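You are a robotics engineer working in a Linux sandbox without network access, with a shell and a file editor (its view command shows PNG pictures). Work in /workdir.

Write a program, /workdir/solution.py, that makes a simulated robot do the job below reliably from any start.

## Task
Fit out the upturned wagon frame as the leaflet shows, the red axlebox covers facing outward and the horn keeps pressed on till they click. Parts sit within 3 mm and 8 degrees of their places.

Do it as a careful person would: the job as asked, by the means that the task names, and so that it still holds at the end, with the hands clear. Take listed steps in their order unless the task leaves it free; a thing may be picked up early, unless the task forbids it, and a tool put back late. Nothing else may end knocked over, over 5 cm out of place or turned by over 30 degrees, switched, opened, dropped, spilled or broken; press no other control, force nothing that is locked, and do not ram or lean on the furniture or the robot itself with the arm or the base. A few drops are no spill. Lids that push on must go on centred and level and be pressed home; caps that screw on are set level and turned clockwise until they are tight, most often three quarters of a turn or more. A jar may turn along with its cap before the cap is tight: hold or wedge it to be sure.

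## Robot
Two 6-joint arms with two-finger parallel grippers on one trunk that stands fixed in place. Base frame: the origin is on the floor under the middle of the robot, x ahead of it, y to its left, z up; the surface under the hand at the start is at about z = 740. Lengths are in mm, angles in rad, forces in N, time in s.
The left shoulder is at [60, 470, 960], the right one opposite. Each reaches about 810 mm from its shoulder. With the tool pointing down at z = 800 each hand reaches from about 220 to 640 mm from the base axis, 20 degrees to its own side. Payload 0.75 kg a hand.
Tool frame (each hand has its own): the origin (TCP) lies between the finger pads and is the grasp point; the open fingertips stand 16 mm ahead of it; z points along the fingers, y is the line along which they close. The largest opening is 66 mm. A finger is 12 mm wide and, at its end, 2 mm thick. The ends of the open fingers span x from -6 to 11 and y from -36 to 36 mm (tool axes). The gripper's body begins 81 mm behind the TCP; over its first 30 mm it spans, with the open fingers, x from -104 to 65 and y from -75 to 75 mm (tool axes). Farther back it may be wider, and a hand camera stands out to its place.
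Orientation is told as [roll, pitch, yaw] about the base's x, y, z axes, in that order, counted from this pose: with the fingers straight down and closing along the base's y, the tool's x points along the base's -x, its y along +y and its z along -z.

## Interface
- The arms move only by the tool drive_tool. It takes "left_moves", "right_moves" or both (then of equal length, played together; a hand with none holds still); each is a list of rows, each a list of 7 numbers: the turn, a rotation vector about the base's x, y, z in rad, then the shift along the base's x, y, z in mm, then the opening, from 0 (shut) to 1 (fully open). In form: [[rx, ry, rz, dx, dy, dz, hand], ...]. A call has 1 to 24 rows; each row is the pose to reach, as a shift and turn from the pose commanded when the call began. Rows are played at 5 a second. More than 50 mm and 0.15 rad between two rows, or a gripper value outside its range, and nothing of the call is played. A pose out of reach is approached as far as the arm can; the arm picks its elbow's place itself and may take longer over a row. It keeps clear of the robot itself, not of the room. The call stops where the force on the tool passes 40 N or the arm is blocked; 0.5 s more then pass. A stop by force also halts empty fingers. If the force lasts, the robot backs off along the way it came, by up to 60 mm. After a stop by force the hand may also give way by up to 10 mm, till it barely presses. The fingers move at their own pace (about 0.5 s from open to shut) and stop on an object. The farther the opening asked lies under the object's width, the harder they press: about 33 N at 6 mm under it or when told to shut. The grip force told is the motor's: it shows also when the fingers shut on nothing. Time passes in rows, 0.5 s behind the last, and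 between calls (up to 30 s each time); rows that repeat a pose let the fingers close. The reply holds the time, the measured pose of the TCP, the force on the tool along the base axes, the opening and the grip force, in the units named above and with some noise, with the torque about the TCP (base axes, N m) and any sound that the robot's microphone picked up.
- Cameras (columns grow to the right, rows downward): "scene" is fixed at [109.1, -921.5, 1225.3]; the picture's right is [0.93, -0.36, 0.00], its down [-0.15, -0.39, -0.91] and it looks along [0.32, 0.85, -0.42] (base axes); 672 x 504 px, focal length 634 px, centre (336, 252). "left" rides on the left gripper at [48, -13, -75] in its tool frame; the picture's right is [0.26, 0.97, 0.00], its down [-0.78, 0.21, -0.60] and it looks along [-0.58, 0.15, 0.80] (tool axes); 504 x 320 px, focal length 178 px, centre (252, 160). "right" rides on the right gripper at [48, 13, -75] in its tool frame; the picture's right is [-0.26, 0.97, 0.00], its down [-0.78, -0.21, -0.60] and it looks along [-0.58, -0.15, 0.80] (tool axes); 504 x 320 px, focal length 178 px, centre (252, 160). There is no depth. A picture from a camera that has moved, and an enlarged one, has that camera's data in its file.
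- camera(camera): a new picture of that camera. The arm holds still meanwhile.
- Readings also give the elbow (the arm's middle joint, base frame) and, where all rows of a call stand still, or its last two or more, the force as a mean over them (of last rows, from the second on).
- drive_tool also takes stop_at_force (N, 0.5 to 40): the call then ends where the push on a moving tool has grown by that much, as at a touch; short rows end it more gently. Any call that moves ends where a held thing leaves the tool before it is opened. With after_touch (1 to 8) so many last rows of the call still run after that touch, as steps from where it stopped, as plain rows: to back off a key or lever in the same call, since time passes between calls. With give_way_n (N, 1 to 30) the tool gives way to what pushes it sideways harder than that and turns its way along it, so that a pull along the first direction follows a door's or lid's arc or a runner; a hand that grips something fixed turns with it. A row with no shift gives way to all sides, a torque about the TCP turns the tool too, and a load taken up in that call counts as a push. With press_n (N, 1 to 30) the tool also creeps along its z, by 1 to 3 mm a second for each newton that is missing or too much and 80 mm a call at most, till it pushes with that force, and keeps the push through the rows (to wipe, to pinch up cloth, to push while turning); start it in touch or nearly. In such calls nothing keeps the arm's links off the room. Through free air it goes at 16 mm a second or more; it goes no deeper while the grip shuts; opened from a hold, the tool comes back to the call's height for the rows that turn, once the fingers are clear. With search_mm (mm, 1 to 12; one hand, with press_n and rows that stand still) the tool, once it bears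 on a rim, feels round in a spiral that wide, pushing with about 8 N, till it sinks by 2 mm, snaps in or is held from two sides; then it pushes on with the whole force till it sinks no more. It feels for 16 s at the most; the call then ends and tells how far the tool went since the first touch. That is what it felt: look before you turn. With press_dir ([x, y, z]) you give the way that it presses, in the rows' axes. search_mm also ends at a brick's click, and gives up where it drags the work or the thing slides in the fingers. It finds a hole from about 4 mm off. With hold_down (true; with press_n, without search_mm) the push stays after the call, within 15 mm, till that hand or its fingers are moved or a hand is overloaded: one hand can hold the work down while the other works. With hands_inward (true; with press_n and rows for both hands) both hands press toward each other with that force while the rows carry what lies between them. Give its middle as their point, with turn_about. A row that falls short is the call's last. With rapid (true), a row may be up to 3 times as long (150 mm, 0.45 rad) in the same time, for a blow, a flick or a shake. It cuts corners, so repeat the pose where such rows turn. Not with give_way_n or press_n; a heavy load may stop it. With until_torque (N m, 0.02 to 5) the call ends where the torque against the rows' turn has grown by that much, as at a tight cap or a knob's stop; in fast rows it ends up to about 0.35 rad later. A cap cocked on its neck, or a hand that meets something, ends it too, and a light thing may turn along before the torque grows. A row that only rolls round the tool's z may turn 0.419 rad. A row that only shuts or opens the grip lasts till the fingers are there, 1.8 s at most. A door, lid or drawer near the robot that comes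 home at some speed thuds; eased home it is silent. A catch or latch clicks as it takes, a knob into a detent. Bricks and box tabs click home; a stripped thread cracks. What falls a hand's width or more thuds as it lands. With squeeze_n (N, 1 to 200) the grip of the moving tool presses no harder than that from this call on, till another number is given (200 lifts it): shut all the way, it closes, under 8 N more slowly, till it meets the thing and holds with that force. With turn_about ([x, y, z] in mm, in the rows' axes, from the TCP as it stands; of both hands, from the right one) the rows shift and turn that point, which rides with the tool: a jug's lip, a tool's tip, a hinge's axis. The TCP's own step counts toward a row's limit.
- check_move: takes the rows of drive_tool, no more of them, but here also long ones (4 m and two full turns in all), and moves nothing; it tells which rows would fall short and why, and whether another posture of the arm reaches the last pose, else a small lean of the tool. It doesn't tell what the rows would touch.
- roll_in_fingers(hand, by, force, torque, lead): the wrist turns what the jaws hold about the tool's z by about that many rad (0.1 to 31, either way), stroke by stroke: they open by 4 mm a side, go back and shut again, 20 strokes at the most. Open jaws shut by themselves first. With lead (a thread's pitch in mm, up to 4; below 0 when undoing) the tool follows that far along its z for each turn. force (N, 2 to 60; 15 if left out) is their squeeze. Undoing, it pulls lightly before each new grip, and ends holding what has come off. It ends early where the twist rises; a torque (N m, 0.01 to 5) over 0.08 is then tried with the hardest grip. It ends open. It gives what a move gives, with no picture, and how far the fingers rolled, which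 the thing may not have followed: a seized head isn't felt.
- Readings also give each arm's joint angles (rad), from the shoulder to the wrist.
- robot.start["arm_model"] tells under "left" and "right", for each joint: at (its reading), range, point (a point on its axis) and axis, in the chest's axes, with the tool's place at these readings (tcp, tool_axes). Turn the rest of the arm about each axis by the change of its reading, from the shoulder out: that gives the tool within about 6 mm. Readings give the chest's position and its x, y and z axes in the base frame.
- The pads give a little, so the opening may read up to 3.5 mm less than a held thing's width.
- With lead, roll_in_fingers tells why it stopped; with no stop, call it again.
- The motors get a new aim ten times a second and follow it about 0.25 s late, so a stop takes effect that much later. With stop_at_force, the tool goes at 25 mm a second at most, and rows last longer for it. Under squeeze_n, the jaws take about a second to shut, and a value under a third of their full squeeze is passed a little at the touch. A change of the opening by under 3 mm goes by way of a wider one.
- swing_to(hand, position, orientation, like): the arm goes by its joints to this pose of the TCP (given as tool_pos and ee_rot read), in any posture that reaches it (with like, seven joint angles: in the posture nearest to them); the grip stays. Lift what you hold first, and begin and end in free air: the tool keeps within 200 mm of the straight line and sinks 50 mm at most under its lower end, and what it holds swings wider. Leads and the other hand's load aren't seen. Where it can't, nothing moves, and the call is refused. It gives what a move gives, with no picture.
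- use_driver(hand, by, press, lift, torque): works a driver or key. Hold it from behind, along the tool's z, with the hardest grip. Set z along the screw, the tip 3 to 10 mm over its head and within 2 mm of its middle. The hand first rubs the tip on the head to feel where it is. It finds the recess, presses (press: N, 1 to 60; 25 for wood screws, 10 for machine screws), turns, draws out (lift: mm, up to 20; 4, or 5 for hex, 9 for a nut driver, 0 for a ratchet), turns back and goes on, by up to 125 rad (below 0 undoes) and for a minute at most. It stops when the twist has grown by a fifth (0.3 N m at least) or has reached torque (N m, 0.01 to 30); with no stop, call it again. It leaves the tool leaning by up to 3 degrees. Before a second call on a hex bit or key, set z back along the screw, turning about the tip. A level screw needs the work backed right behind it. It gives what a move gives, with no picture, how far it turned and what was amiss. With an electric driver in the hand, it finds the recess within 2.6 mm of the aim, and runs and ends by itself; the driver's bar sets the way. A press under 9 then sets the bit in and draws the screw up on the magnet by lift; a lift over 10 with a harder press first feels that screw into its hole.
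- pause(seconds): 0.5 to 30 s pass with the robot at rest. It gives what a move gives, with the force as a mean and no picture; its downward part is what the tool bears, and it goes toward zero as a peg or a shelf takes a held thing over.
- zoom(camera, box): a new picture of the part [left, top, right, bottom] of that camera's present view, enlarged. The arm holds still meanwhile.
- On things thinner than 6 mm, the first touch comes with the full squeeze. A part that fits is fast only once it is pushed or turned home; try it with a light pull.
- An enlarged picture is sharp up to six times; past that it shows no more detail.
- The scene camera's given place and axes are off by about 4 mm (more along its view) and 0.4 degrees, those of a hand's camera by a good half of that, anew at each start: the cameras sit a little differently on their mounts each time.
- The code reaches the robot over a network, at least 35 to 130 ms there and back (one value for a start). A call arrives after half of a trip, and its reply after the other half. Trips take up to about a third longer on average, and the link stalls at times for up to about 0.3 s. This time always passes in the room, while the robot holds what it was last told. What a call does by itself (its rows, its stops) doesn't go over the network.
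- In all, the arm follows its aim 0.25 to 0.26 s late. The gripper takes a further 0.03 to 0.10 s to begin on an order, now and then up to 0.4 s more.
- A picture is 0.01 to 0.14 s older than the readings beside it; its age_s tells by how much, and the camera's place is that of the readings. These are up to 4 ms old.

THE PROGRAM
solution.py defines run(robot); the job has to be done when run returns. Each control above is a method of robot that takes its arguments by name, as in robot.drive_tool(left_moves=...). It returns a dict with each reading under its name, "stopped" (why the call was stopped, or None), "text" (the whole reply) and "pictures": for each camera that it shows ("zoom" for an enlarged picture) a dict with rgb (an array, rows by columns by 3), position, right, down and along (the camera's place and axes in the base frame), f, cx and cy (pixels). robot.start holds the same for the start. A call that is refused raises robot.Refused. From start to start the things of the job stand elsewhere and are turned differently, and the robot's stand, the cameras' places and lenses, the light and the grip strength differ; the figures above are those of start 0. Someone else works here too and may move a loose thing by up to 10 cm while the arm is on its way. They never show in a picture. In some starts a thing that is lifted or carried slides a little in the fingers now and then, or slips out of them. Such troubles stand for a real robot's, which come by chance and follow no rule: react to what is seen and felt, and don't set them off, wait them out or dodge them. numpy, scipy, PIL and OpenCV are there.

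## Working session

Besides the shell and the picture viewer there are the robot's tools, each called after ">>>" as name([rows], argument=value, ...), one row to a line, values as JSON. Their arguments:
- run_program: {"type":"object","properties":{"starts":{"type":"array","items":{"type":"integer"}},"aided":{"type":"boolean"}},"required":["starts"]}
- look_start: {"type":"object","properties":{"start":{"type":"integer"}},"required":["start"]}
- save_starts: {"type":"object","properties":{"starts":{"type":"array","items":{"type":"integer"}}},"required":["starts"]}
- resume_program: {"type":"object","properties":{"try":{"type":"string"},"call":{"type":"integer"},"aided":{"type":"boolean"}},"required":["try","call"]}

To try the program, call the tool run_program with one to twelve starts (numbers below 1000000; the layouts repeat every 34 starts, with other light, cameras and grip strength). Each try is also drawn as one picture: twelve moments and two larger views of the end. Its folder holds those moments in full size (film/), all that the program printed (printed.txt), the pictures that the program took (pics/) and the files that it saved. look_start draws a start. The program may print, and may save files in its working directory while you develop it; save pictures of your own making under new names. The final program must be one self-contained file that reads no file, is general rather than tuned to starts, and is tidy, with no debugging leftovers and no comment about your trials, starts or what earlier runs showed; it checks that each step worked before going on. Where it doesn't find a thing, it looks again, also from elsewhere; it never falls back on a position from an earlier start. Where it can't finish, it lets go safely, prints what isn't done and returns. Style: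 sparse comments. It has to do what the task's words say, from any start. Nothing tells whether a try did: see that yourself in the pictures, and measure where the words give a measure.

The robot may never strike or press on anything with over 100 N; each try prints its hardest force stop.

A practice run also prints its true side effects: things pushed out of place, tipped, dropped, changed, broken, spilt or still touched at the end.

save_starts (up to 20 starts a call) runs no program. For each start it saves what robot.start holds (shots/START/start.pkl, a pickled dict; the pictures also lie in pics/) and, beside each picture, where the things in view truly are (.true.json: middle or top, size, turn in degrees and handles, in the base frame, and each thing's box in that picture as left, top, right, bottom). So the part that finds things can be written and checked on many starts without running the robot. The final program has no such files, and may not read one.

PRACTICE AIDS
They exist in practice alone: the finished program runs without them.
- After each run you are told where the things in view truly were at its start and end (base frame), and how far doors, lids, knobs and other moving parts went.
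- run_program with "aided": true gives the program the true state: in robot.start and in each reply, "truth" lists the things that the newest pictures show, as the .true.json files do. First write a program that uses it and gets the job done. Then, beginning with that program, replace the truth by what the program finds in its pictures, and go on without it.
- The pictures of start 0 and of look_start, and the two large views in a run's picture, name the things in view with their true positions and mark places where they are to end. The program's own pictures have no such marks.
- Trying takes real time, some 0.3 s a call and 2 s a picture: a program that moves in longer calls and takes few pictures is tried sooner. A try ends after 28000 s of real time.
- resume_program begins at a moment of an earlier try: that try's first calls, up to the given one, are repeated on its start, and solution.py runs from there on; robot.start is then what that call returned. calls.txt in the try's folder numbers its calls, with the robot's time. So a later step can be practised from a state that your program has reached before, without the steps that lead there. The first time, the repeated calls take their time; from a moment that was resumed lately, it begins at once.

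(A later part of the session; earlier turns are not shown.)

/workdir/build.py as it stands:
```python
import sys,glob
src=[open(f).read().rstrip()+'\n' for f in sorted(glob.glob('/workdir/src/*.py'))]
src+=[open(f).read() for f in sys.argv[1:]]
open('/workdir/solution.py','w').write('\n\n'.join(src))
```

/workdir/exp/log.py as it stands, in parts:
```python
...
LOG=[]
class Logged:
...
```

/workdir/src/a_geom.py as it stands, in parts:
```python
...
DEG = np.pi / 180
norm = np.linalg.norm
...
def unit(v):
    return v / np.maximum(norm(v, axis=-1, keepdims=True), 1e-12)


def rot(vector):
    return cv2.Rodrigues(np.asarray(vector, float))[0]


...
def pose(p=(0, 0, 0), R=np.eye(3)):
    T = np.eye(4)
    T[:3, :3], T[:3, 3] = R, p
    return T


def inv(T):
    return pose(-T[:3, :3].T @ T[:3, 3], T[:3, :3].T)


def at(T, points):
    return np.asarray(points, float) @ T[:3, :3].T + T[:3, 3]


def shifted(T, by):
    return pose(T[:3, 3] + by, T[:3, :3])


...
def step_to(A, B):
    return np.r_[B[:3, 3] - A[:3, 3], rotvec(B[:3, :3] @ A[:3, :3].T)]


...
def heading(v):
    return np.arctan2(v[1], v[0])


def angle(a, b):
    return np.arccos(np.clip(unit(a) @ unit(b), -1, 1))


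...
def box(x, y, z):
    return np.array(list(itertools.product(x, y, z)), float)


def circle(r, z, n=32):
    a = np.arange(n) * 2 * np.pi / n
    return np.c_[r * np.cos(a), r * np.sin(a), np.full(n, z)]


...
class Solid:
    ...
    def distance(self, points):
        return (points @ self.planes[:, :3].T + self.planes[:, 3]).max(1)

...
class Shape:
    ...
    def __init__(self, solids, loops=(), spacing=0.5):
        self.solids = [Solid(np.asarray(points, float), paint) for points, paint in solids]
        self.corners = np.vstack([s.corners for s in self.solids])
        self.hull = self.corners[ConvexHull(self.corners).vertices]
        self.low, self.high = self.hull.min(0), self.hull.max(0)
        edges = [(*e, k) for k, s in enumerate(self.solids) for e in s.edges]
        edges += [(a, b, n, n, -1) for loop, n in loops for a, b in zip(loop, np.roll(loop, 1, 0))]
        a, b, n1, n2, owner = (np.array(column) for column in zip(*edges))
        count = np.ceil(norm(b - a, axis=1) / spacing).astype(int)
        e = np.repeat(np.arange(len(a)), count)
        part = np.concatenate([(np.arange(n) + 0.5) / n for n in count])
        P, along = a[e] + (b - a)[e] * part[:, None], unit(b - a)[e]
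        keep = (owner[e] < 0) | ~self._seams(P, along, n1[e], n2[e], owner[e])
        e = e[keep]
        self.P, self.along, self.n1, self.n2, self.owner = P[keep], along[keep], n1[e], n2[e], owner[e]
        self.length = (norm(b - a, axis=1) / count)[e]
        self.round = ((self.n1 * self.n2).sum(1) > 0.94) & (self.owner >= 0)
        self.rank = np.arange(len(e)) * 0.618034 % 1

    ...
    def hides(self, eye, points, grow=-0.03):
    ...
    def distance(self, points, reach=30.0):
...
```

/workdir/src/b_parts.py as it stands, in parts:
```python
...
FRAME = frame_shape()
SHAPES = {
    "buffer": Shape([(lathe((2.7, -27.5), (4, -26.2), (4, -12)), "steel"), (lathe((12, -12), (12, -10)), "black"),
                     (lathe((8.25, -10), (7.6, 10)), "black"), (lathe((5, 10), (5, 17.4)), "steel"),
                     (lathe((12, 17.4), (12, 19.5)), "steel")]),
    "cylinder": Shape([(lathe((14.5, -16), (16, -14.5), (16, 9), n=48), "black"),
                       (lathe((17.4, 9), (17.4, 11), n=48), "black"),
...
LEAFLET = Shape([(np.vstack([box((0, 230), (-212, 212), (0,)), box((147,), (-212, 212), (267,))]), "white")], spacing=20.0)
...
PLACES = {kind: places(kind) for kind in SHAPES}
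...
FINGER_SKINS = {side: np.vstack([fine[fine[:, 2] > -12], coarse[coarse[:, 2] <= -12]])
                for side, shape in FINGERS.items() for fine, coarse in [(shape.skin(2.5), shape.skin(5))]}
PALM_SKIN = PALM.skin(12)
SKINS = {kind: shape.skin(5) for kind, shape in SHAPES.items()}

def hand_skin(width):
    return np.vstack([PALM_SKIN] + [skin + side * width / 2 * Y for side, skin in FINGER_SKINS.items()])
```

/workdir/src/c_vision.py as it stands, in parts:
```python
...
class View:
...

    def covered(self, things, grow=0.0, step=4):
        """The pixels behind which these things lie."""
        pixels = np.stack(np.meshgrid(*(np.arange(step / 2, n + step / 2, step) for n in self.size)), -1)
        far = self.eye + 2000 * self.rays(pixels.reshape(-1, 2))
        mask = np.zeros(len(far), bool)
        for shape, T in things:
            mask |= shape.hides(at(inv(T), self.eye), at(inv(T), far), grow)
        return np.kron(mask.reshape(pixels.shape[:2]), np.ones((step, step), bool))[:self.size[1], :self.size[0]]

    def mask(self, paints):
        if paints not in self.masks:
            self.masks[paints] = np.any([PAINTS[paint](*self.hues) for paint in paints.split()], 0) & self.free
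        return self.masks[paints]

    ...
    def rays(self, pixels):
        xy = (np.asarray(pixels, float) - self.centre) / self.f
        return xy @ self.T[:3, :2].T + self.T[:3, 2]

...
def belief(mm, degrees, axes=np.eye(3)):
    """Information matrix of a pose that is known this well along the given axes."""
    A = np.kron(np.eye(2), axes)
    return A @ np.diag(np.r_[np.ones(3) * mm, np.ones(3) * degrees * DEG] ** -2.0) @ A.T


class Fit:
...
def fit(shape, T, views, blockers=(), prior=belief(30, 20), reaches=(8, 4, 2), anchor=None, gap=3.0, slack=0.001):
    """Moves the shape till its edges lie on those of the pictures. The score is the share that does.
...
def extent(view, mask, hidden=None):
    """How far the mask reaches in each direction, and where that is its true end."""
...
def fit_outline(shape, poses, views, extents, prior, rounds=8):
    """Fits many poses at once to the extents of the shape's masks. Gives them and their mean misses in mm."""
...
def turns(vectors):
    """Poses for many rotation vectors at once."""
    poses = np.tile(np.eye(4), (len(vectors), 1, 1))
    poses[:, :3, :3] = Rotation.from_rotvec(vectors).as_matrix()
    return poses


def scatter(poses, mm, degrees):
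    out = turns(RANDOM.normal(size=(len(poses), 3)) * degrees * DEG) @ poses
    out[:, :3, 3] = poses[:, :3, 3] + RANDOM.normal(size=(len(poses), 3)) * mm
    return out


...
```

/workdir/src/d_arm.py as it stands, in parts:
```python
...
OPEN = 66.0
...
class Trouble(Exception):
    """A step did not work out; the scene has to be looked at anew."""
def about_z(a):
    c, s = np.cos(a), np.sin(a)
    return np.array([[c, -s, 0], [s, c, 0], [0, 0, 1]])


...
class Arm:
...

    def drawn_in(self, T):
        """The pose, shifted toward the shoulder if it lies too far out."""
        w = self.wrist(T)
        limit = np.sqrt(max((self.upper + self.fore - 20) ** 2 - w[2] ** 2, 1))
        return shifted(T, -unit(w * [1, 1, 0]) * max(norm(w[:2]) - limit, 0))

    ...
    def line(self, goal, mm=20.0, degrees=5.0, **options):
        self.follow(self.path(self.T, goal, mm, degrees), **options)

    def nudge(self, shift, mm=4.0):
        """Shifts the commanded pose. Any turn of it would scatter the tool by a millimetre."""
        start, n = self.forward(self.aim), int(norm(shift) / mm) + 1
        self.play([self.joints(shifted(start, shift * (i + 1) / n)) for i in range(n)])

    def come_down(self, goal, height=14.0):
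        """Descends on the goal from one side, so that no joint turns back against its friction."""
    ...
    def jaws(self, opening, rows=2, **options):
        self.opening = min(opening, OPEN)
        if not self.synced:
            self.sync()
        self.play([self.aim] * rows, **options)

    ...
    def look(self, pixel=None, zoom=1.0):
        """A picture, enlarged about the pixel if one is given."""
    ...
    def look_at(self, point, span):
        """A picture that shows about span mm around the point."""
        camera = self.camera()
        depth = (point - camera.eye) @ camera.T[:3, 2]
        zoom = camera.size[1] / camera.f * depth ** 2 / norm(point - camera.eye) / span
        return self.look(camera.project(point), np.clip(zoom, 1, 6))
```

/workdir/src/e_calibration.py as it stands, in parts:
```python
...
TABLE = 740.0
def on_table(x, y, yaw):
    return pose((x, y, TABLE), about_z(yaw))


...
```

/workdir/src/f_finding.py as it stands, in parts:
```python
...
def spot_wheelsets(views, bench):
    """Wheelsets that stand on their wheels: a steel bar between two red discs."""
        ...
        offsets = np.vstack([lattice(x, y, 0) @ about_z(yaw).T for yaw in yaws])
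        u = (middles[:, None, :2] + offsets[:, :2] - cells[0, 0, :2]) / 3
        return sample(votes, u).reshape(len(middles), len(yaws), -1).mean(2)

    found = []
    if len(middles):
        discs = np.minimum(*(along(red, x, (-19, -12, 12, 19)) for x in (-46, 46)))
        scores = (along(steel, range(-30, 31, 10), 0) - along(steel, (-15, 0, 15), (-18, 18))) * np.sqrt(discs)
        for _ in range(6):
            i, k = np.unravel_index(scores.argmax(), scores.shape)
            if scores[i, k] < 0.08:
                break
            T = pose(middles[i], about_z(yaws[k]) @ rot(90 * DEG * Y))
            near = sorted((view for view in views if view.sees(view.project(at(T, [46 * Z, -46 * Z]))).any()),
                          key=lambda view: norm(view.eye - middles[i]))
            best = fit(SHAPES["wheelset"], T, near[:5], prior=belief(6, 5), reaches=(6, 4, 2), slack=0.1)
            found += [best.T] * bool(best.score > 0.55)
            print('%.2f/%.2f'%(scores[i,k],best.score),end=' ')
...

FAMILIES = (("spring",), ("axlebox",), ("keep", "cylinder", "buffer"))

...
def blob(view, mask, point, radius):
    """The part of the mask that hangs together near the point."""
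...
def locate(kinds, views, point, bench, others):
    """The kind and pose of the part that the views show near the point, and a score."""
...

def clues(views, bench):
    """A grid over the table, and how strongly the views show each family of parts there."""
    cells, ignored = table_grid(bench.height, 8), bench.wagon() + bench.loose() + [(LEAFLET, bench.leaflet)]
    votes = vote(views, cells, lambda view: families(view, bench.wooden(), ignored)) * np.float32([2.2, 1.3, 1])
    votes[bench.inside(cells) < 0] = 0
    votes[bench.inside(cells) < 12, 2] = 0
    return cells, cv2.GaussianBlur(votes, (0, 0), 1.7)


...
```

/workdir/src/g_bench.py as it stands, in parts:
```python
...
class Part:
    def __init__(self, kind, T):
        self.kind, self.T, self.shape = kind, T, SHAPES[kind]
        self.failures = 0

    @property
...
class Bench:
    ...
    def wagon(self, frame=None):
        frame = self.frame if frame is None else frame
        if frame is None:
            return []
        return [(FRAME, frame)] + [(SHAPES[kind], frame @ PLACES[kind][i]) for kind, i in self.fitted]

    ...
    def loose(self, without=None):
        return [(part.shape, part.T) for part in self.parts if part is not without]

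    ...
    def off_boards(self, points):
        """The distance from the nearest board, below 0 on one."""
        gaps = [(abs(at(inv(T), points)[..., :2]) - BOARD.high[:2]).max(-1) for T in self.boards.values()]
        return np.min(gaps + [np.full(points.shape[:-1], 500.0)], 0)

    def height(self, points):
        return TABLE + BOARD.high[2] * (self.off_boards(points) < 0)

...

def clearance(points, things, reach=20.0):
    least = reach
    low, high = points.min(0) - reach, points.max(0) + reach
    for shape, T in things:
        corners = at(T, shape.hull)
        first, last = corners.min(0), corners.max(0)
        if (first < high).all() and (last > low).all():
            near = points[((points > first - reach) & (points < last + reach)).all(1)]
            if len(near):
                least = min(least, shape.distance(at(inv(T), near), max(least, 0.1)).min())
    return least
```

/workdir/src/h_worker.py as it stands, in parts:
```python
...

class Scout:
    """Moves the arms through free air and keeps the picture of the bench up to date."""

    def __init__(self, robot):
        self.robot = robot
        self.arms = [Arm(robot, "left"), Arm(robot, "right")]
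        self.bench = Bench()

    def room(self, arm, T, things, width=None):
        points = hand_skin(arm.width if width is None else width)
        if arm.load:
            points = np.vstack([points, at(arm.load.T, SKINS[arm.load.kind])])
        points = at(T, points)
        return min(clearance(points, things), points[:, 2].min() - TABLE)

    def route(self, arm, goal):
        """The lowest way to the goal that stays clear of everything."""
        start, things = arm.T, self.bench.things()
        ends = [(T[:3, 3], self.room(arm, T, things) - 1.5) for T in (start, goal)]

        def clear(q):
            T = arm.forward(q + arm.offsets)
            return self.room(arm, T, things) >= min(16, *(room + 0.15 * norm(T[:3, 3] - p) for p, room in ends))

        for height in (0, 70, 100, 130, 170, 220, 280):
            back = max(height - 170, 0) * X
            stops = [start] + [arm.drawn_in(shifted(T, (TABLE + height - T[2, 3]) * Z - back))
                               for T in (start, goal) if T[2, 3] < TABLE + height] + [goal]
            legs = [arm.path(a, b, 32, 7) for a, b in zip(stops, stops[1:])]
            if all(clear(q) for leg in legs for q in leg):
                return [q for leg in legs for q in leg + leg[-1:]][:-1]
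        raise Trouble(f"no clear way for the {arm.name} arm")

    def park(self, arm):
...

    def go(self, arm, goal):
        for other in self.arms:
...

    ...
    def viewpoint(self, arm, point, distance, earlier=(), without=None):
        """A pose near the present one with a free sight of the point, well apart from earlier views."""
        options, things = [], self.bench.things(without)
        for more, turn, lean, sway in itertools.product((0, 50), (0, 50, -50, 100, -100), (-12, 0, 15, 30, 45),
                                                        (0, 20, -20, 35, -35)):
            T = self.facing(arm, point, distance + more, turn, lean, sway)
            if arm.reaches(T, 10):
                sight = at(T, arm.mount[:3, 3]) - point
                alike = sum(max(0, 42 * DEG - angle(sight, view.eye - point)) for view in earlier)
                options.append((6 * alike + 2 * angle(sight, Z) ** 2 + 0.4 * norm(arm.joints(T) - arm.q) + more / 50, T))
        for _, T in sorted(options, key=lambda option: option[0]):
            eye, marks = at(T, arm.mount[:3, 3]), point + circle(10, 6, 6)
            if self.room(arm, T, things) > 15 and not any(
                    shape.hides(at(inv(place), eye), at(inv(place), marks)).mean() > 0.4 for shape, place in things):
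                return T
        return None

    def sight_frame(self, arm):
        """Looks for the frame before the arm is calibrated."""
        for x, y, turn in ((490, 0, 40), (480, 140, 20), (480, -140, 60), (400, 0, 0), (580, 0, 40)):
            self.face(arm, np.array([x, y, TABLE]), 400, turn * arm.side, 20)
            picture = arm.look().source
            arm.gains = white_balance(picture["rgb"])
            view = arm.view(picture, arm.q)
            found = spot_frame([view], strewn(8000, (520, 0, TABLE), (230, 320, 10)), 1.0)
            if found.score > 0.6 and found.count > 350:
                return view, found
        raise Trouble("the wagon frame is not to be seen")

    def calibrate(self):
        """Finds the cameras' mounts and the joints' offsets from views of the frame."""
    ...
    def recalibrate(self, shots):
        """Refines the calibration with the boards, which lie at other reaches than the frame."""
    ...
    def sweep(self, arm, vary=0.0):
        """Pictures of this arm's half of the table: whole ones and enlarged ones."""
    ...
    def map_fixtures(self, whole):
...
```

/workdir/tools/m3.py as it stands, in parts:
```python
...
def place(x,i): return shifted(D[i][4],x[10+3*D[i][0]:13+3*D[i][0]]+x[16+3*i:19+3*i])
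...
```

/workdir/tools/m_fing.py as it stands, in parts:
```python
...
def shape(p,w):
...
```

View /workdir/tmp/a.png

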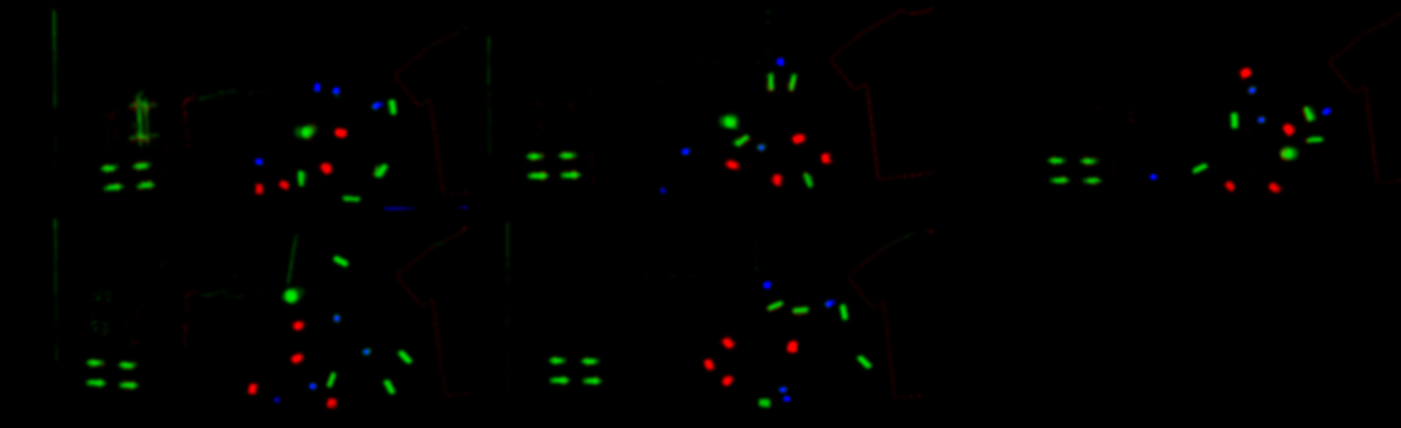

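```bash
cd /workdir && export OMP_NUM_THREADS=1 && python - <<'E'
s=open('src/f_finding.py').read()
a=s.index('        for _ in range(6):\n            i, k ='); b=s.index('FAMILIES =')
s=s[:a]+'''        while scores.max() > 0.17:
            i, k = np.unravel_index(scores.argmax(), scores.shape)
            found.append(pose(middles[i], about_z(yaws[k]) @ rot(90 * DEG * Y)))
            scores[norm(middles - middles[i], axis=1) < 45] = 0
    return found


'''+s[b:]
s=s.replace('''def clues(views''','''def refit(kind, T, views, others, prior, slack=0.001):
    """A part that should be near this pose; it is looked for farther around if it isn't."""
    spread = np.diag(np.linalg.inv(prior)) ** 0.5
    if kind == "spring":
        extents = []
        for view in views:
            hidden = ~view.free | view.covered(others, 0.5, before=norm(T[:3, 3] - view.eye))
            extents.append(extent(view, blob(view, view.mask("blue") & ~hidden, T[:3, 3], 9), hidden))
        poses, misses = fit_outline(SHAPES[kind], T[None], views, extents, 4 * prior)
        return Fit(poses[0], 1 - 0.5 * misses[0])
    blockers = [(*other, 0.2) for other in others]
    scale = max(view.f / norm(T[:3, 3] - view.eye) for view in views)
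    reaches = np.geomspace(max(3 * scale, 6), 2, 4)
    best = Fit(T)
    for start in [T, *scatter(np.array([T] * 12), 1.5 * spread[:3], 1.5 * spread[3:] / DEG)]:
        found = fit(SHAPES[kind], start, views, blockers, prior, reaches, anchor=T, slack=slack)
        best = max(best, found, key=lambda f: f.score)
        if best.score > 0.66:
            break
    return best


def clues(views''')
open('src/f_finding.py','w').write(s)

s=open('src/c_vision.py').read()
s=s.replace('''    def covered(self, things, grow=0.0, step=4):
        """The pixels behind which these things lie."""''','''    def covered(self, things, grow=0.0, before=2000.0, step=4):
        """The pixels behind which these things lie, up to some distance."""''').replace('far = self.eye + 2000 * self.rays(pixels.reshape(-1, 2))','far = self.eye + before * unit(self.rays(pixels.reshape(-1, 2)))')
open('src/c_vision.py','w').write(s)

s=open('src/g_bench.py').read()
s=s.replace('''        self.failures = 0
''','''        self.bias = 0.0  # how much higher than it stands the nearest arm sees it
''').replace('''

def clearance''','''
    def add(self, kind, T):
        part = Part(kind, T)
        points = at(T, SKINS[kind])
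        ground = np.where(self.off_boards(points) < -1.5, self.height(points), TABLE)
        gap = (points[:, 2] - ground).min()
        if abs(gap) < 4.5:
            part.T, part.bias = shifted(T, -gap * Z), gap
        self.parts.append(part)
        return part

    def missing(self, kind):
        known = [k for k, _ in self.fitted] + [part.kind for part in self.parts]
        return len(PLACES[kind]) - known.count(kind)


def clearance''')
open('src/g_bench.py','w').write(s)

s=open('src/h_worker.py').read()
a=s.index('        for _, T in sorted(options, key=lambda option: option[0]):\n            eye'); b=s.index('    def sight_frame')
s=s[:a]+'''        marks, best = point + circle(7, 4, 6), (np.inf, None)
        for cost, T in sorted(options, key=lambda option: option[0]):
            if cost < best[0] and self.room(arm, T, things) > 15:
                eye = at(T, arm.mount[:3, 3])
                hidden = np.any([shape.hides(at(inv(place), eye), at(inv(place), marks)) for shape, place in things], 0)
                best = min(best, (cost + 3 * hidden.mean(), T), key=lambda option: option[0])
        if best[1] is None:
            raise Trouble(f"the {arm.name} camera can't get there")
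        return best[1]

'''+s[b:]
s=s.replace("itertools.product((0, 50), (0, 50, -50","itertools.product((0, 50, 110), (0, 50, -50")
s+='''
    def nearest(self, point):
        return min(self.arms, key=lambda arm: norm(point - arm.shoulder) + 60 * arm.side)

    def inspect(self, kinds, T, arm=None):
        """Looks at a spot from two or more sides and notes the part that is there."""
        bench, point, views = self.bench, T[:3, 3], []
        arm = arm or self.nearest(point)
        span = max(SPANS[kind] for kind in kinds)
        others = bench.wagon() + bench.loose() + [(LEAFLET, bench.leaflet)]
        while len(views) < 4:
            self.go(arm, self.viewpoint(arm, point, 150 + 0.4 * span, views))
            views.append(arm.look_at(point, span))
            if len(views) < 2:
                continue
            if "wheelset" in kinds:
                kind, found = "wheelset", refit("wheelset", T, views[-2:], others, belief((4, 4, 2), (1, 1, 4)), 0.2)
            else:
                kind, found = locate(kinds, views[-2:], point, bench, others)
            trace("inspect", kind, found.score, found.T[:3, 3], angle(found.T[:3, 2], Z) / DEG)
            if found.score > 0.55:
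                return bench.add(kind, found.T)
            if kind is None and len(views) > 2:
                break
        return None

    def survey(self, arms, shots=None, vary=0.0):
        """Looks over the table for all parts whose place isn't known."""
        bench, whole, enlarged = self.bench, [], []
        for arm in arms:
            more = self.sweep(arm, vary)
            whole, enlarged = whole + more[0], enlarged + more[1]
        if shots:
            self.map_fixtures(whole)
            self.recalibrate(shots + whole)
        views = [arm.view(view.source, view.q) for arm, view in enlarged]
        for T in spot_wheelsets(views, bench) if bench.missing("wheelset") else ():
            if clearance(T[None, :3, 3], bench.loose()) > 5:
                self.inspect(("wheelset",), T)
        cells, votes = clues(views, bench)
        while True:
            spots = []
            for family, kinds in enumerate(FAMILIES):
                own = votes[..., family]
                for _ in range(sum(max(bench.missing(kind), 0) for kind in kinds)):
                    if own.max() > 0.33:
                        near = norm(cells - cells.reshape(-1, 3)[own.argmax()], axis=2) < (15, 22, 32)[family]
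                        blobs = ndimage.label(near & (own > 0.5 * own.max()))[0]
                        spots.append((cells[blobs == blobs.flat[own.argmax()]].mean(0), kinds))
                        own[near] = 0
            if not spots:
                return
            for point, kinds in sorted(spots, key=lambda spot: -spot[0][1]):
                if clearance(point[None], bench.loose()) > 2:
                    self.inspect(kinds, pose(point))
'''
s=s.replace('''class Scout:''','''SPANS = {"spring": 50, "axlebox": 65, "keep": 80, "cylinder": 80, "buffer": 85, "wheelset": 180}


class Scout:''')
open('src/h_worker.py','w').write(s)

s=open('src/d_arm.py').read()
s=s.replace('''    def drawn_in(''','''    def strain(self, poses):
        """How awkward each of many poses is."""
        stretch = norm(poses[:, :3, 3] - poses[:, :3, 2] * self.hand - self.shoulder, axis=1)
        spare, tilt = self.upper + self.fore - 10 - stretch, np.arccos(np.clip(-poses[:, 2, 2], -1, 1))
        cost = (np.maximum(80 - spare, 0) / 40) ** 2 + (np.maximum(300 - stretch, 0) / 80) ** 2 + (tilt / (40 * DEG)) ** 2
        return np.where((spare > 2) & (tilt < 62 * DEG), cost, np.inf)

    def drawn_in(''')
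open('src/d_arm.py','w').write(s)
E
cat > src/i_grips.py <<'E'
# ---------------------------------------------------------------- choosing grips

TIP = np.array([3.4, 0, 16])


class Grip:
    """The tool's pose on a part: the fingers close along an axis and reach past a point by some depth."""

    def __init__(self, point, closing, tilt, depth, width, cost=0.0):
        along = rot(tilt * DEG * closing) @ -Z
        R = np.c_[np.cross(closing, along), closing, along]
        self.T, self.width, self.cost = pose(point - R @ (TIP - depth * Z), R), width, cost
        self.point = np.array(point, float)


def spins(step, flips):
    return np.array([pose(R=about_z(a * DEG) @ rot(flip * DEG * X)) for a in range(0, 360, step) for flip in flips])


ANY_TILT = range(-180, 180, 9)
GRIPS = {
    "spring": [Grip(0 * Z, Y, tilt, depth, 11.8, cost)
               for tilt in range(-90, 91, 9) for depth, cost in ((5, 0), (3, 0.5), (1.5, 1.5))],
    "cylinder": [Grip(z * Z, Y, tilt, 4.5, 32, cost) for tilt in ANY_TILT for z, cost in ((1, 0), (4, 0.4))],
    "axlebox": [Grip(1.3 * Y, s * closing, tilt, depth, width, cost) for closing, width in ((Y, 18.6), (X, 27))
                for s in (1, -1) for tilt in ANY_TILT for depth, cost in ((5.5, 0), (3, 0.8))],
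    "keep": [Grip(z * Z, closing, tilt, depth, width, cost + more) for closing, width, more in ((Y, 12, 0), (X, 44, 1))
             for tilt in ANY_TILT for z, depth, cost in ((1, 4, 0), (1.5, 3, 0.5), (1, 1, 1.5), (0, 1.5, 1.5))],
    "buffer": [Grip(2 * Z, Y, s * (90 + tilt), 5, 16, (tilt / 15) ** 2) for s in (1, -1) for tilt in (-15, -8, 0, 8, 15)],
    "wheelset": [Grip(0 * Z, Y, 90 + tilt, 10, 12) for tilt in (-16, -8, 0, 8, 16)],
}
SYMMETRIES = {"spring": spins(15, (0, 180)), "cylinder": spins(15, (0,)), "axlebox": spins(360, (0,)),
              "keep": spins(180, (0,)), "buffer": spins(6, (0,)), "wheelset": spins(6, (0, 180))}
ROUND = ("spring", "cylinder", "buffer", "wheelset")


def matched(kind, T, place):
    """The pose that fills the place and is turned least from T."""
    if kind in ROUND:
        axis = place[:3, 2] * (np.sign(place[:3, 2] @ T[:3, 2]) if kind in ("spring", "wheelset") else 1)
        return pose(place[:3, 3], rot(unit(np.cross(T[:3, 2], axis)) * angle(T[:3, 2], axis)) @ T[:3, :3])
    return max(place @ SYMMETRIES[kind], key=lambda option: option[:3, 0] @ T[:3, 0])


class Stand:
    """A pose of the tool at a part, and how far the fingers open there."""

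    def __init__(self, cost=np.inf, T=None, opening=OPEN):
        self.cost, self.T, self.opening = cost, T, opening


class Plan:
    def __init__(self, cost=np.inf, arm=None, part=None, grip=None, pick=None, put=None):
        self.cost, self.arm, self.part, self.grip, self.pick, self.put = cost, arm, part, grip, pick, put


def best_stand(arm, poses, costs, widths, things, limit):
    best = Stand()
    for i in np.argsort(costs):
        if costs[i] >= min(best.cost, limit):
            break
        T = poses[i]
        if arm.reaches(T, 3) and arm.reaches(shifted(T, 40 * Z)) and gap(at(T, PALM_SKIN), things, 8) > 5:
            for slack, more in ((14, 0), (8, 0.4), (5, 1.5)):
                room = gap(at(T, finger_skin(widths[i] + slack)), things, 4)
                cost = costs[i] + more + 0.5 * max(0, 2.9 - room) ** 2
                if room > 0.6 and cost < best.cost:
                    best = Stand(cost, T, widths[i] + slack)
                if room > 2.5:
                    break
    return best


def plan_move(arm, part, goals, bench, penalties=0.0, care=1.0, limit=25.0):
    """The best way for an arm to bring a part to one of the goals with a single grip."""
    starts, skews = part.T @ SYMMETRIES[part.kind], np.zeros(len(SYMMETRIES[part.kind]))
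    if part.kind not in ROUND:
        skews = np.repeat([0, 13, -13, 26, -26], len(starts)) * DEG
        starts = pose(part.middle) @ turns(np.outer(skews, Z)) @ pose(-part.middle) @ np.tile(starts, (5, 1, 1))
    options, things = [], bench.things(part)
    for grip in GRIPS[part.kind]:
        picks, puts = starts @ grip.T, goals @ grip.T
        first = arm.strain(picks) + abs(skews) / (5 * DEG) + 3 * picks[:, 2, 1] ** 2
        second = care * arm.strain(puts) + penalties
        options.append((grip.cost + first.min() + second.min(), grip, picks, first, puts, second))
    best = Plan()
    for least, grip, picks, first, puts, second in sorted(options, key=lambda option: option[0]):
        spare = min(best.cost, limit) - least
        if not spare > 0:
            break
        put = best_stand(arm, puts, second, np.full(len(puts), grip.width), things, second.min() + spare)
        pick = best_stand(arm, picks, first, grip.width + 28 * abs(skews), things,
                          first.min() + spare + second.min() - put.cost)
        if grip.cost + pick.cost + put.cost < best.cost:
            best = Plan(grip.cost + pick.cost + put.cost, arm, part, grip, pick, put)
    return best
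E
python - <<'E'
s=open('/workdir/src/b_parts.py').read()
s=s.replace('''def hand_skin(width):
    return np.vstack([PALM_SKIN] + [skin + side * width / 2 * Y for side, skin in FINGER_SKINS.items()])''','''def finger_skin(width):
    return np.vstack([skin + side * width / 2 * Y for side, skin in FINGER_SKINS.items()])''')
open('/workdir/src/b_parts.py','w').write(s)
s=open('/workdir/src/g_bench.py').read()
s+='''

def gap(points, things, reach=20.0):
    """The clearance from things and from the table."""
    return min(clearance(points, things, reach), points[:, 2].min() - TABLE)
'''
s=s.replace('''        corners = at(T, shape.hull)
''','''        corners = at(T, shape.bounds)
''')
open('/workdir/src/g_bench.py','w').write(s)
s=open('/workdir/src/a_geom.py').read()
s=s.replace('''        edges = [(*e, k) for k''','''        self.bounds = box(*zip(self.low, self.high))
        edges = [(*e, k) for k''')
open('/workdir/src/a_geom.py','w').write(s)
s=open('/workdir/src/h_worker.py').read()
a=s.index('    def room('); b=s.index('    def route(')
s=s[:a]+'''    def room(self, arm, T, things):
        load = [at(arm.load.T, SKINS[arm.load.kind])] if arm.load else []
        return gap(at(T, np.vstack([PALM_SKIN, finger_skin(arm.width), *load])), things)

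'''+s[b:]
open('/workdir/src/h_worker.py','w').write(s)
E
cat > src/j_handler.py <<'E'
# ---------------------------------------------------------------- handling parts

ENTRY = {"spring": 9, "cylinder": 9, "axlebox": 28, "wheelset": 19, "keep": 7, "buffer": 15.5}


class Handler(Scout):
    """Picks parts up and sets them down."""

    def reach_for(self, arm, goal, away):
        """Comes in on a pose from the given side."""
        if away[2] > 0.98:
            for _ in range(3):
                if arm.come_down(shifted(goal, 12 * Z), 10) < 1.2:
                    break
        else:
            arm.line(shifted(goal, 12 * away), 8)
        for left in (2, 1, 1):
            miss = (goal - arm.T)[:3, 3]
            if miss @ away < -0.4:
                arm.nudge(away * (miss @ away) / left)

    def pick(self, plan):
        arm, part, bench = plan.arm, plan.part, self.bench
        away = unit(Z - plan.pick.T[:3, 1] * plan.pick.T[2, 1])
        self.go(arm, shifted(plan.pick.T, 32 * away + part.bias * Z))
        view = arm.look_at(part.middle, SPANS[part.kind])
        found = refit(part.kind, shifted(part.T, part.bias * Z), [view], bench.wagon() + bench.loose(part), belief((2, 2, 0.5), 1))
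        trace("before pick", found.score, step_to(part.T, found.T)[:3], part.bias)
        if found.score < 0.45 or norm(found.T[:3, 3] - part.middle) > 6:
            raise Trouble(f"the {part.kind} has been moved")
        arm.jaws(plan.pick.opening)
        goal = shifted(plan.pick.T, found.T[:3, 3] - part.middle)
        self.reach_for(arm, goal, away)
        trace("at pick", step_to(goal, arm.T)[:3], step_to(goal, arm.T)[3:] / DEG)
        off = (goal - arm.T)[:3, 3] @ arm.T[:3, :3] * [1, 0, 1]
        arm.jaws(0, 3)
        trace("width", arm.width, plan.grip.width, arm.reply[arm.name + "_gripper_force"])
        bench.parts.remove(part)
        if not -5 < arm.width - plan.grip.width < 4:
            raise Trouble(f"the fingers missed the {part.kind}")
        arm.load = Part(part.kind, shifted(inv(plan.grip.T), off))
        arm.line(shifted(arm.T, 40 * Z), 10)
        self.check_load(arm)

    def check_load(self, arm, view=None):
        """Measures how the part sits in the fingers."""
        load = arm.load
        view = view or arm.look_at(at(arm.T, load.middle), SPANS[load.kind])
        T = arm.T @ load.T
        found = refit(load.kind, T, [view], self.bench.wagon(), belief((1.5, 0.4, 1), (1.5, 4, 1.5), arm.T[:3, :3]))
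        step = step_to(load.T, inv(arm.T) @ found.T)
        trace("in hand", found.score, step[:3], step[3:] / DEG)
        if found.score < 0.35:
            raise Trouble(f"the {load.kind} is not seen in the fingers")
        load.T = inv(arm.T) @ found.T

    def check_frame(self, arm, views):
        """The frame as this arm sees it now."""
        bench = self.bench
        blockers = [(*thing, 0.5) for thing in bench.wagon()[1:] + bench.loose()]
        blockers += [(arm.load.shape, arm.T @ arm.load.T, 1.5)] if arm.load else []
        prior = belief((4, 4, 1.5), (0.3, 0.3, 2))
        found = fit(FRAME, bench.frame, views[:1], blockers, prior, (8, 5, 3), gap=5)
        found = fit(FRAME, found.T, views, blockers, prior, (4, 2), anchor=bench.frame, gap=5)
        step = step_to(bench.frame, found.T)
        trace("frame", found.score, step[:3], step[3:] / DEG)
        if found.score < 0.5:
            raise Trouble("the frame has been moved")
        bench.frame = on_table(*found.T[:2, 3], heading(found.T[:, 0]))
        return found.T

    def aim(self, arm, place, planned):
        """The tool's pose that puts its load in the place, from new pictures."""
        load = arm.load
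        between = (at(arm.T, load.middle) + at(self.bench.frame, place[:3, 3])) / 2
        views = [arm.look(), arm.look_at(between, SPANS[load.kind] + 15)]
        frame = self.check_frame(arm, views)
        self.check_load(arm, views[1])
        return matched(load.kind, planned @ load.T, frame @ place) @ inv(load.T)
E
cat >> exp/log.py <<'E'
R_=[None]
def trace(*a):
    r=R_[0]; f=lambda x:'%.2f'%x if isinstance(x,(float,np.floating)) else '['+' '.join('%.1f'%y for y in x)+']' if isinstance(x,np.ndarray) else str(x)
    s='%d %.0fs '%(r.n,r.last['time_s'])+' '.join(map(f,a))
    open('trace.txt','a').write(s+'\n')
    if LOUD[0]: print(s)
LOUD=[False]
def run(robot):
    R_[0]=Logged(robot)
    try: main(R_[0])
    finally: pickle.dump(LOG,open('log.pkl','wb')); print('cpu %.0f'%time.process_time())
def save(J,name):
    B=J.bench
    pickle.dump(dict(n=J.robot.n,start=getattr(J,'start0',J.robot.start),arms=[{k:(v if k!='load' else v and (v.kind,v.T)) for k,v in A.__dict__.items() if k not in('robot','reply')} for A in J.arms],
        bench={**B.__dict__,'parts':[{k:v for k,v in p.__dict__.items() if k!='shape'} for p in B.parts]}),open(name+'.pkl','wb'))
    trace('saved',name)
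def restore(cls,r,fn):
    S=pickle.load(open('/workdir/runs/'+fn+'.pkl','rb')); now=r.start; r.start=S['start']; J=cls(r); J.start0=S['start']; r.n=S['n']
    for A,d in zip(J.arms,S['arms']):
        A.__dict__.update(d); A.load=A.load and Part(*A.load)
    J.bench.__dict__.update(S['bench']); P=[]
    for d in J.bench.parts: P.append(Part(d['kind'],d['T'])); P[-1].__dict__.update(d)
    J.bench.parts=P
    return J
E
cat > exp/e11.py <<'E'
def main(r):
    J=Handler(r); shots=J.calibrate(); J.survey(J.arms[::-1],shots); J.park(J.arms[1]); save(J,'S')
    print(r.n,r.last['time_s'],{k:J.bench.missing(k) for k in SHAPES})
E
python build.py exp/log.py exp/e11.py && time python -c "import solution"
```

```text
real	0m1.176s
user	0m0.970s
sys	0m0.059s
```

>>> run_program(starts=[9,0,15], aided=true)

```text
start 9: the program ran to its end; ended at 221 s after 186 calls; force stops 0; side effects: none; picture: runs/019_start9/film.png
truly, at the start (base frame, mm): wagon frame middle [454.0, -66.0, 774.0], turned -85.0 degrees; axle spring middle [523.0, -253.0, 749.0], turned -1.0 degrees; axlebox middle [370.0, -495.0, 750.0], turned 1.0 degrees; buffer middle [403.0, 329.0, 762.0], turned 0.0 degrees; axle spring middle [572.0, -371.0, 759.0], turned 169.0 degrees; axlebox middle [613.0, -238.0, 750.0], turned -114.0 degrees; buffer middle [404.0, 234.0, 762.0], turned 0.0 degrees; axle spring middle [459.0, -334.0, 759.0], turned 148.0 degrees; axlebox middle [743.0, -314.0, 750.0], turned 136.0 degrees; buffer middle [461.0, 344.0, 762.0], turned -180.0 degrees; axle spring middle [385.0, -359.0, 759.0], turned -126.0 degrees; axlebox middle [674.0, -227.0, 750.0], turned 74.0 degrees; buffer middle [462.0, 249.0, 762.0], turned -180.0 degrees; wheelset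 middle [588.0, 338.0, 781.0], turned -90.0 degrees; wheelset middle [588.0, 238.0, 781.0], turned -90.0 degrees; brake cylinder middle [624.0, -453.0, 771.0], turned 103.0 degrees
truly, at the end (base frame, mm): wagon frame middle [454.0, -66.0, 774.0], turned -85.0 degrees; axlebox middle [370.0, -495.0, 750.0], turned 1.0 degrees; buffer middle [403.0, 329.0, 762.0], turned 0.0 degrees; axlebox middle [613.0, -238.0, 750.0], turned -114.0 degrees; buffer middle [404.0, 234.0, 762.0], turned 0.0 degrees; axlebox middle [743.0, -314.0, 750.0], turned 136.0 degrees; buffer middle [461.0, 344.0, 762.0], turned -180.0 degrees; axle spring middle [385.0, -359.0, 759.0], turned -126.0 degrees; buffer middle [462.0, 249.0, 762.0], turned -180.0 degrees; wheelset middle [588.0, 338.0, 781.0], turned -90.0 degrees; wheelset middle [588.0, 238.0, 781.0], turned -90.0 degrees; brake cylinder middle [624.0, -453.0, 771.0], turned 103.0 degrees; horn keep middle [636.0, -291.0, 756.0], turned 161.0 degrees; horn keep middle [648.0, -354.0, 756.0], turned 163.0 degrees; horn keep middle [370.0, -296.0, 752.0], turned 120.0 degrees; horn keep middle [495.0, -535.0, 746.0], turned 98.0 degrees
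186 221.0 {'buffer': 0, 'cylinder': 0, 'spring': 0, 'axlebox': 0, 'wheelset': 0, 'keep': 0}
cpu 27

start 0: the program ran to its end; ended at 199 s after 179 calls; force stops 0; side effects: none; picture: runs/019_start0/film.png
truly, at the start (base frame, mm): wagon frame middle [494.0, 9.0, 774.0], turned -84.0 degrees; axle spring middle [599.0, -257.0, 746.0], turned -92.0 degrees; axlebox middle [296.0, -80.0, 750.0], turned -4.0 degrees; buffer middle [304.0, 349.0, 762.0], turned 3.0 degrees; axle spring middle [377.0, -80.0, 749.0], turned 61.0 degrees; axlebox middle [355.0, -281.0, 760.0], turned 38.0 degrees; buffer middle [309.0, 254.0, 762.0], turned 3.0 degrees; axle spring middle [588.0, -313.0, 749.0], turned 28.0 degrees; axlebox middle [460.0, -325.0, 760.0], turned -105.0 degrees; buffer middle [361.0, 367.0, 762.0], turned -177.0 degrees; axle spring middle [540.0, -432.0, 759.0], turned -112.0 degrees; axlebox middle [307.0, -153.0, 750.0], turned 61.0 degrees; buffer middle [366.0, 272.0, 762.0], turned -177.0 degrees; wheelset middle [487.0, 367.0, 781.0], turned -87.0 degrees; wheelset middle [493.0, 267.0, 781.0], turned -87.0 degrees; brake cylinder middle [460.0, -221.0, 771.0], turned 65.0 degrees
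truly, at the end (base frame, mm): wagon frame middle [494.0, 9.0, 774.0], turned -84.0 degrees; axle spring middle [599.0, -257.0, 746.0], turned -92.0 degrees; axlebox middle [296.0, -80.0, 750.0], turned -4.0 degrees; buffer middle [304.0, 349.0, 762.0], turned 3.0 degrees; axle spring middle [377.0, -80.0, 749.0], turned 61.0 degrees; axlebox middle [355.0, -281.0, 760.0], turned 38.0 degrees; buffer middle [309.0, 254.0, 762.0], turned 3.0 degrees; axle spring middle [588.0, -313.0, 749.0], turned 28.0 degrees; axlebox middle [460.0, -325.0, 760.0], turned -105.0 degrees; buffer middle [361.0, 367.0, 762.0], turned -177.0 degrees; axle spring middle [540.0, -432.0, 759.0], turned -112.0 degrees; axlebox middle [307.0, -153.0, 750.0], turned 61.0 degrees; buffer middle [366.0, 272.0, 762.0], turned -177.0 degrees; wheelset middle [487.0, 367.0, 781.0], turned -87.0 degrees; wheelset middle [493.0, 267.0, 781.0], turned -87.0 degrees; brake cylinder middle [460.0, -221.0, 771.0], turned 65.0 degrees
179 199.4 {'buffer': 0, 'cylinder': 0, 'spring': 0, 'axlebox': 0, 'wheelset': 0, 'keep': 0}
cpu 28

start 15: the program ran to its end; ended at 199 s after 185 calls; force stops 0; side effects: none; picture: runs/019_start15/film.png
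truly, at the start (base frame, mm): wagon frame middle [477.0, 121.0, 774.0], turned 178.0 degrees; axle spring middle [314.0, -258.0, 749.0], turned 149.0 degrees; axlebox middle [366.0, -80.0, 750.0], turned 143.0 degrees; buffer middle [365.0, 413.0, 762.0], turned -1.0 degrees; axle spring middle [342.0, -248.0, 759.0], turned 116.0 degrees; axlebox middle [469.0, -276.0, 760.0], turned 171.0 degrees; buffer middle [363.0, 318.0, 762.0], turned -1.0 degrees; axle spring middle [653.0, -200.0, 749.0], turned -152.0 degrees; axlebox middle [414.0, -25.0, 750.0], turned -161.0 degrees; buffer middle [423.0, 426.0, 762.0], turned 179.0 degrees; axle spring middle [598.0, -384.0, 759.0], turned -120.0 degrees; axlebox middle [478.0, -83.0, 750.0], turned -134.0 degrees; buffer middle [422.0, 331.0, 762.0], turned 179.0 degrees; wheelset middle [550.0, 417.0, 781.0], turned -91.0 degrees; wheelset middle [548.0, 317.0, 781.0], turned -91.0 degrees; brake cylinder middle [291.0, -189.0, 757.0], turned -88.0 degrees
truly, at the end (base frame, mm): wagon frame middle [477.0, 121.0, 774.0], turned 178.0 degrees; axle spring middle [314.0, -258.0, 749.0], turned 149.0 degrees; axlebox middle [366.0, -80.0, 750.0], turned 143.0 degrees; buffer middle [365.0, 413.0, 762.0], turned -1.0 degrees; axle spring middle [342.0, -248.0, 759.0], turned 116.0 degrees; axlebox middle [469.0, -276.0, 760.0], turned 171.0 degrees; buffer middle [363.0, 318.0, 762.0], turned -1.0 degrees; axlebox middle [414.0, -25.0, 750.0], turned -161.0 degrees; buffer middle [423.0, 426.0, 762.0], turned 179.0 degrees; axle spring middle [598.0, -384.0, 759.0], turned -120.0 degrees; buffer middle [422.0, 331.0, 762.0], turned 179.0 degrees; wheelset middle [550.0, 417.0, 781.0], turned -91.0 degrees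; wheelset middle [548.0, 317.0, 781.0], turned -91.0 degrees; brake cylinder middle [291.0, -189.0, 757.0], turned -88.0 degrees; horn keep middle [592.0, -225.0, 756.0], turned 113.0 degrees; horn keep middle [426.0, -492.0, 746.0], turned 46.0 degrees
185 198.5 {'buffer': 0, 'cylinder': 0, 'spring': 0, 'axlebox': 0, 'wheelset': 0, 'keep': 0}
cpu 29
```

```bash
cd /workdir && export OMP_NUM_THREADS=1; tail -3 runs/019_start9/calls.txt | cut -c1-200; for s in 9 0 15; do grep inspect runs/019_start$s/trace.txt | awk '{printf "%s:%s/%d ", substr($4,1,3),$5,$NF}'; echo; done
cat >> src/j_handler.py <<'E'

    def line_up(self, arm, place, planned, lift):
        """Hovers with the load right above its place. Gives the tool's final pose."""
        goal = self.aim(arm, place, planned)
        for attempt in range(5):
            for _ in range(3):
                if arm.come_down(shifted(goal, lift * Z), 12) < 0.7:
                    break
            goal = self.aim(arm, place, arm.T)
            miss = step_to(arm.T @ arm.load.T, goal @ arm.load.T)
            trace("lined up", miss[:3], miss[3:] / DEG)
            if norm(miss[:2]) < 0.8 + 0.15 * attempt and norm(miss[3:]) < (2.5 + 0.5 * attempt) * DEG:
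                return goal
        raise Trouble(f"the {arm.load.kind} can't be lined up")
E
cat > exp/e12.py <<'E'
def tr(r,name):
    t=r.truth; t=t['things'] if isinstance(t,dict) else t
    F=[x for x in t if x['name']=='wagon frame'][0]; T=on_table(*F['centre'][:2],F['yaw']*DEG)
    print('  TRUE',F['centre'],F['yaw'],[(x['name'],at(inv(T),x['centre']).round(1).tolist(),x['tilt'],x['foot_top_z']) for x in t if name in x['name'] and norm(at(inv(T),x['centre']))<170])
def main(r):
    J=restore(Handler,r,'019_start9/S'); B=J.bench; A=J.arms[1]; LOUD[0]=True
    for kind in ('cylinder','spring','axlebox','keep'):
        i=min(range(len(PLACES[kind])),key=lambda i:norm((B.frame@PLACES[kind][i])[:3,3]-A.shoulder)); place=PLACES[kind][i]
        t=time.process_time()
        plans=[plan_move(A,p,B.frame@place@SYMMETRIES[kind],B) for p in B.parts if p.kind==kind]; plan=min(plans,key=lambda p:p.cost)
        print(kind,np.round([p.cost for p in plans],1),'%.1fs'%(time.process_time()-t),'tilts %.0f %.0f'%(angle(plan.pick.T[:3,2],-Z)/DEG,angle(plan.put.T[:3,2],-Z)/DEG),plan.pick.opening,plan.put.opening)
        J.pick(plan)
        J.go(A,shifted(plan.put.T,(ENTRY[kind]+16)*Z))
        goal=J.line_up(A,place,plan.put.T,ENTRY[kind]+3)
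        LOUD[0]=False
        for k in range(int((ENTRY[kind]+3)/4)+3):
            A.nudge(-4*Z,2); print('   ',(A.T-goal)[:3,3].round(1),A.force[2],A.reply.get('sound',''),end='')
        print([k for k in A.reply]if kind=='keep' else '');LOUD[0]=True
        J.check_load(A); tr(r,kind)
        A.jaws(plan.put.opening); A.load=None; B.fitted.add((kind,i)); A.line(shifted(A.T,45*Z),10); A.look_at(at(B.frame,place[:3,3]),70); tr(r,kind)
    save(J,'S2')
E
python build.py exp/log.py exp/e12.py
```

```text
184 217.3 s drive_tool
185 217.5 s zoom
186 221.0 s drive_tool
whe:0.85/89 whe:0.85/89 buf:0.82/90 buf:0.77/89 buf:0.82/90 buf:0.83/90 axl:0.91/0 axl:0.91/0 spr:0.70/179 kee:0.69/0 kee:0.68/23 axl:0.82/0 spr:0.47/177 spr:0.88/178 kee:0.83/0 spr:0.52/174 spr:0.71/179 spr:0.84/179 cyl:0.63/0 axl:0.83/0 kee:0.79/0 
whe:0.76/90 whe:0.74/89 buf:0.74/89 buf:0.70/90 buf:0.72/89 buf:0.72/89 spr:0.79/178 axl:0.86/0 axl:0.91/0 kee:0.76/0 cyl:0.66/1 spr:0.87/89 axl:0.93/0 spr:0.76/179 axl:0.88/0 kee:0.76/89 spr:0.64/179 kee:0.80/21 kee:0.83/0 
whe:0.84/90 whe:0.84/90 buf:0.79/89 buf:0.84/90 buf:0.60/84 buf:0.82/90 axl:0.87/0 axl:0.91/0 axl:0.92/0 Non:0.00/0 cyl:0.52/89 cyl:0.57/86 spr:0.92/179 kee:0.47/3 kee:0.72/0 spr:0.88/179 spr:0.91/179 axl:0.91/0 kee:0.83/0 spr:0.75/179 kee:0.80/0 kee:0.79/0 
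```

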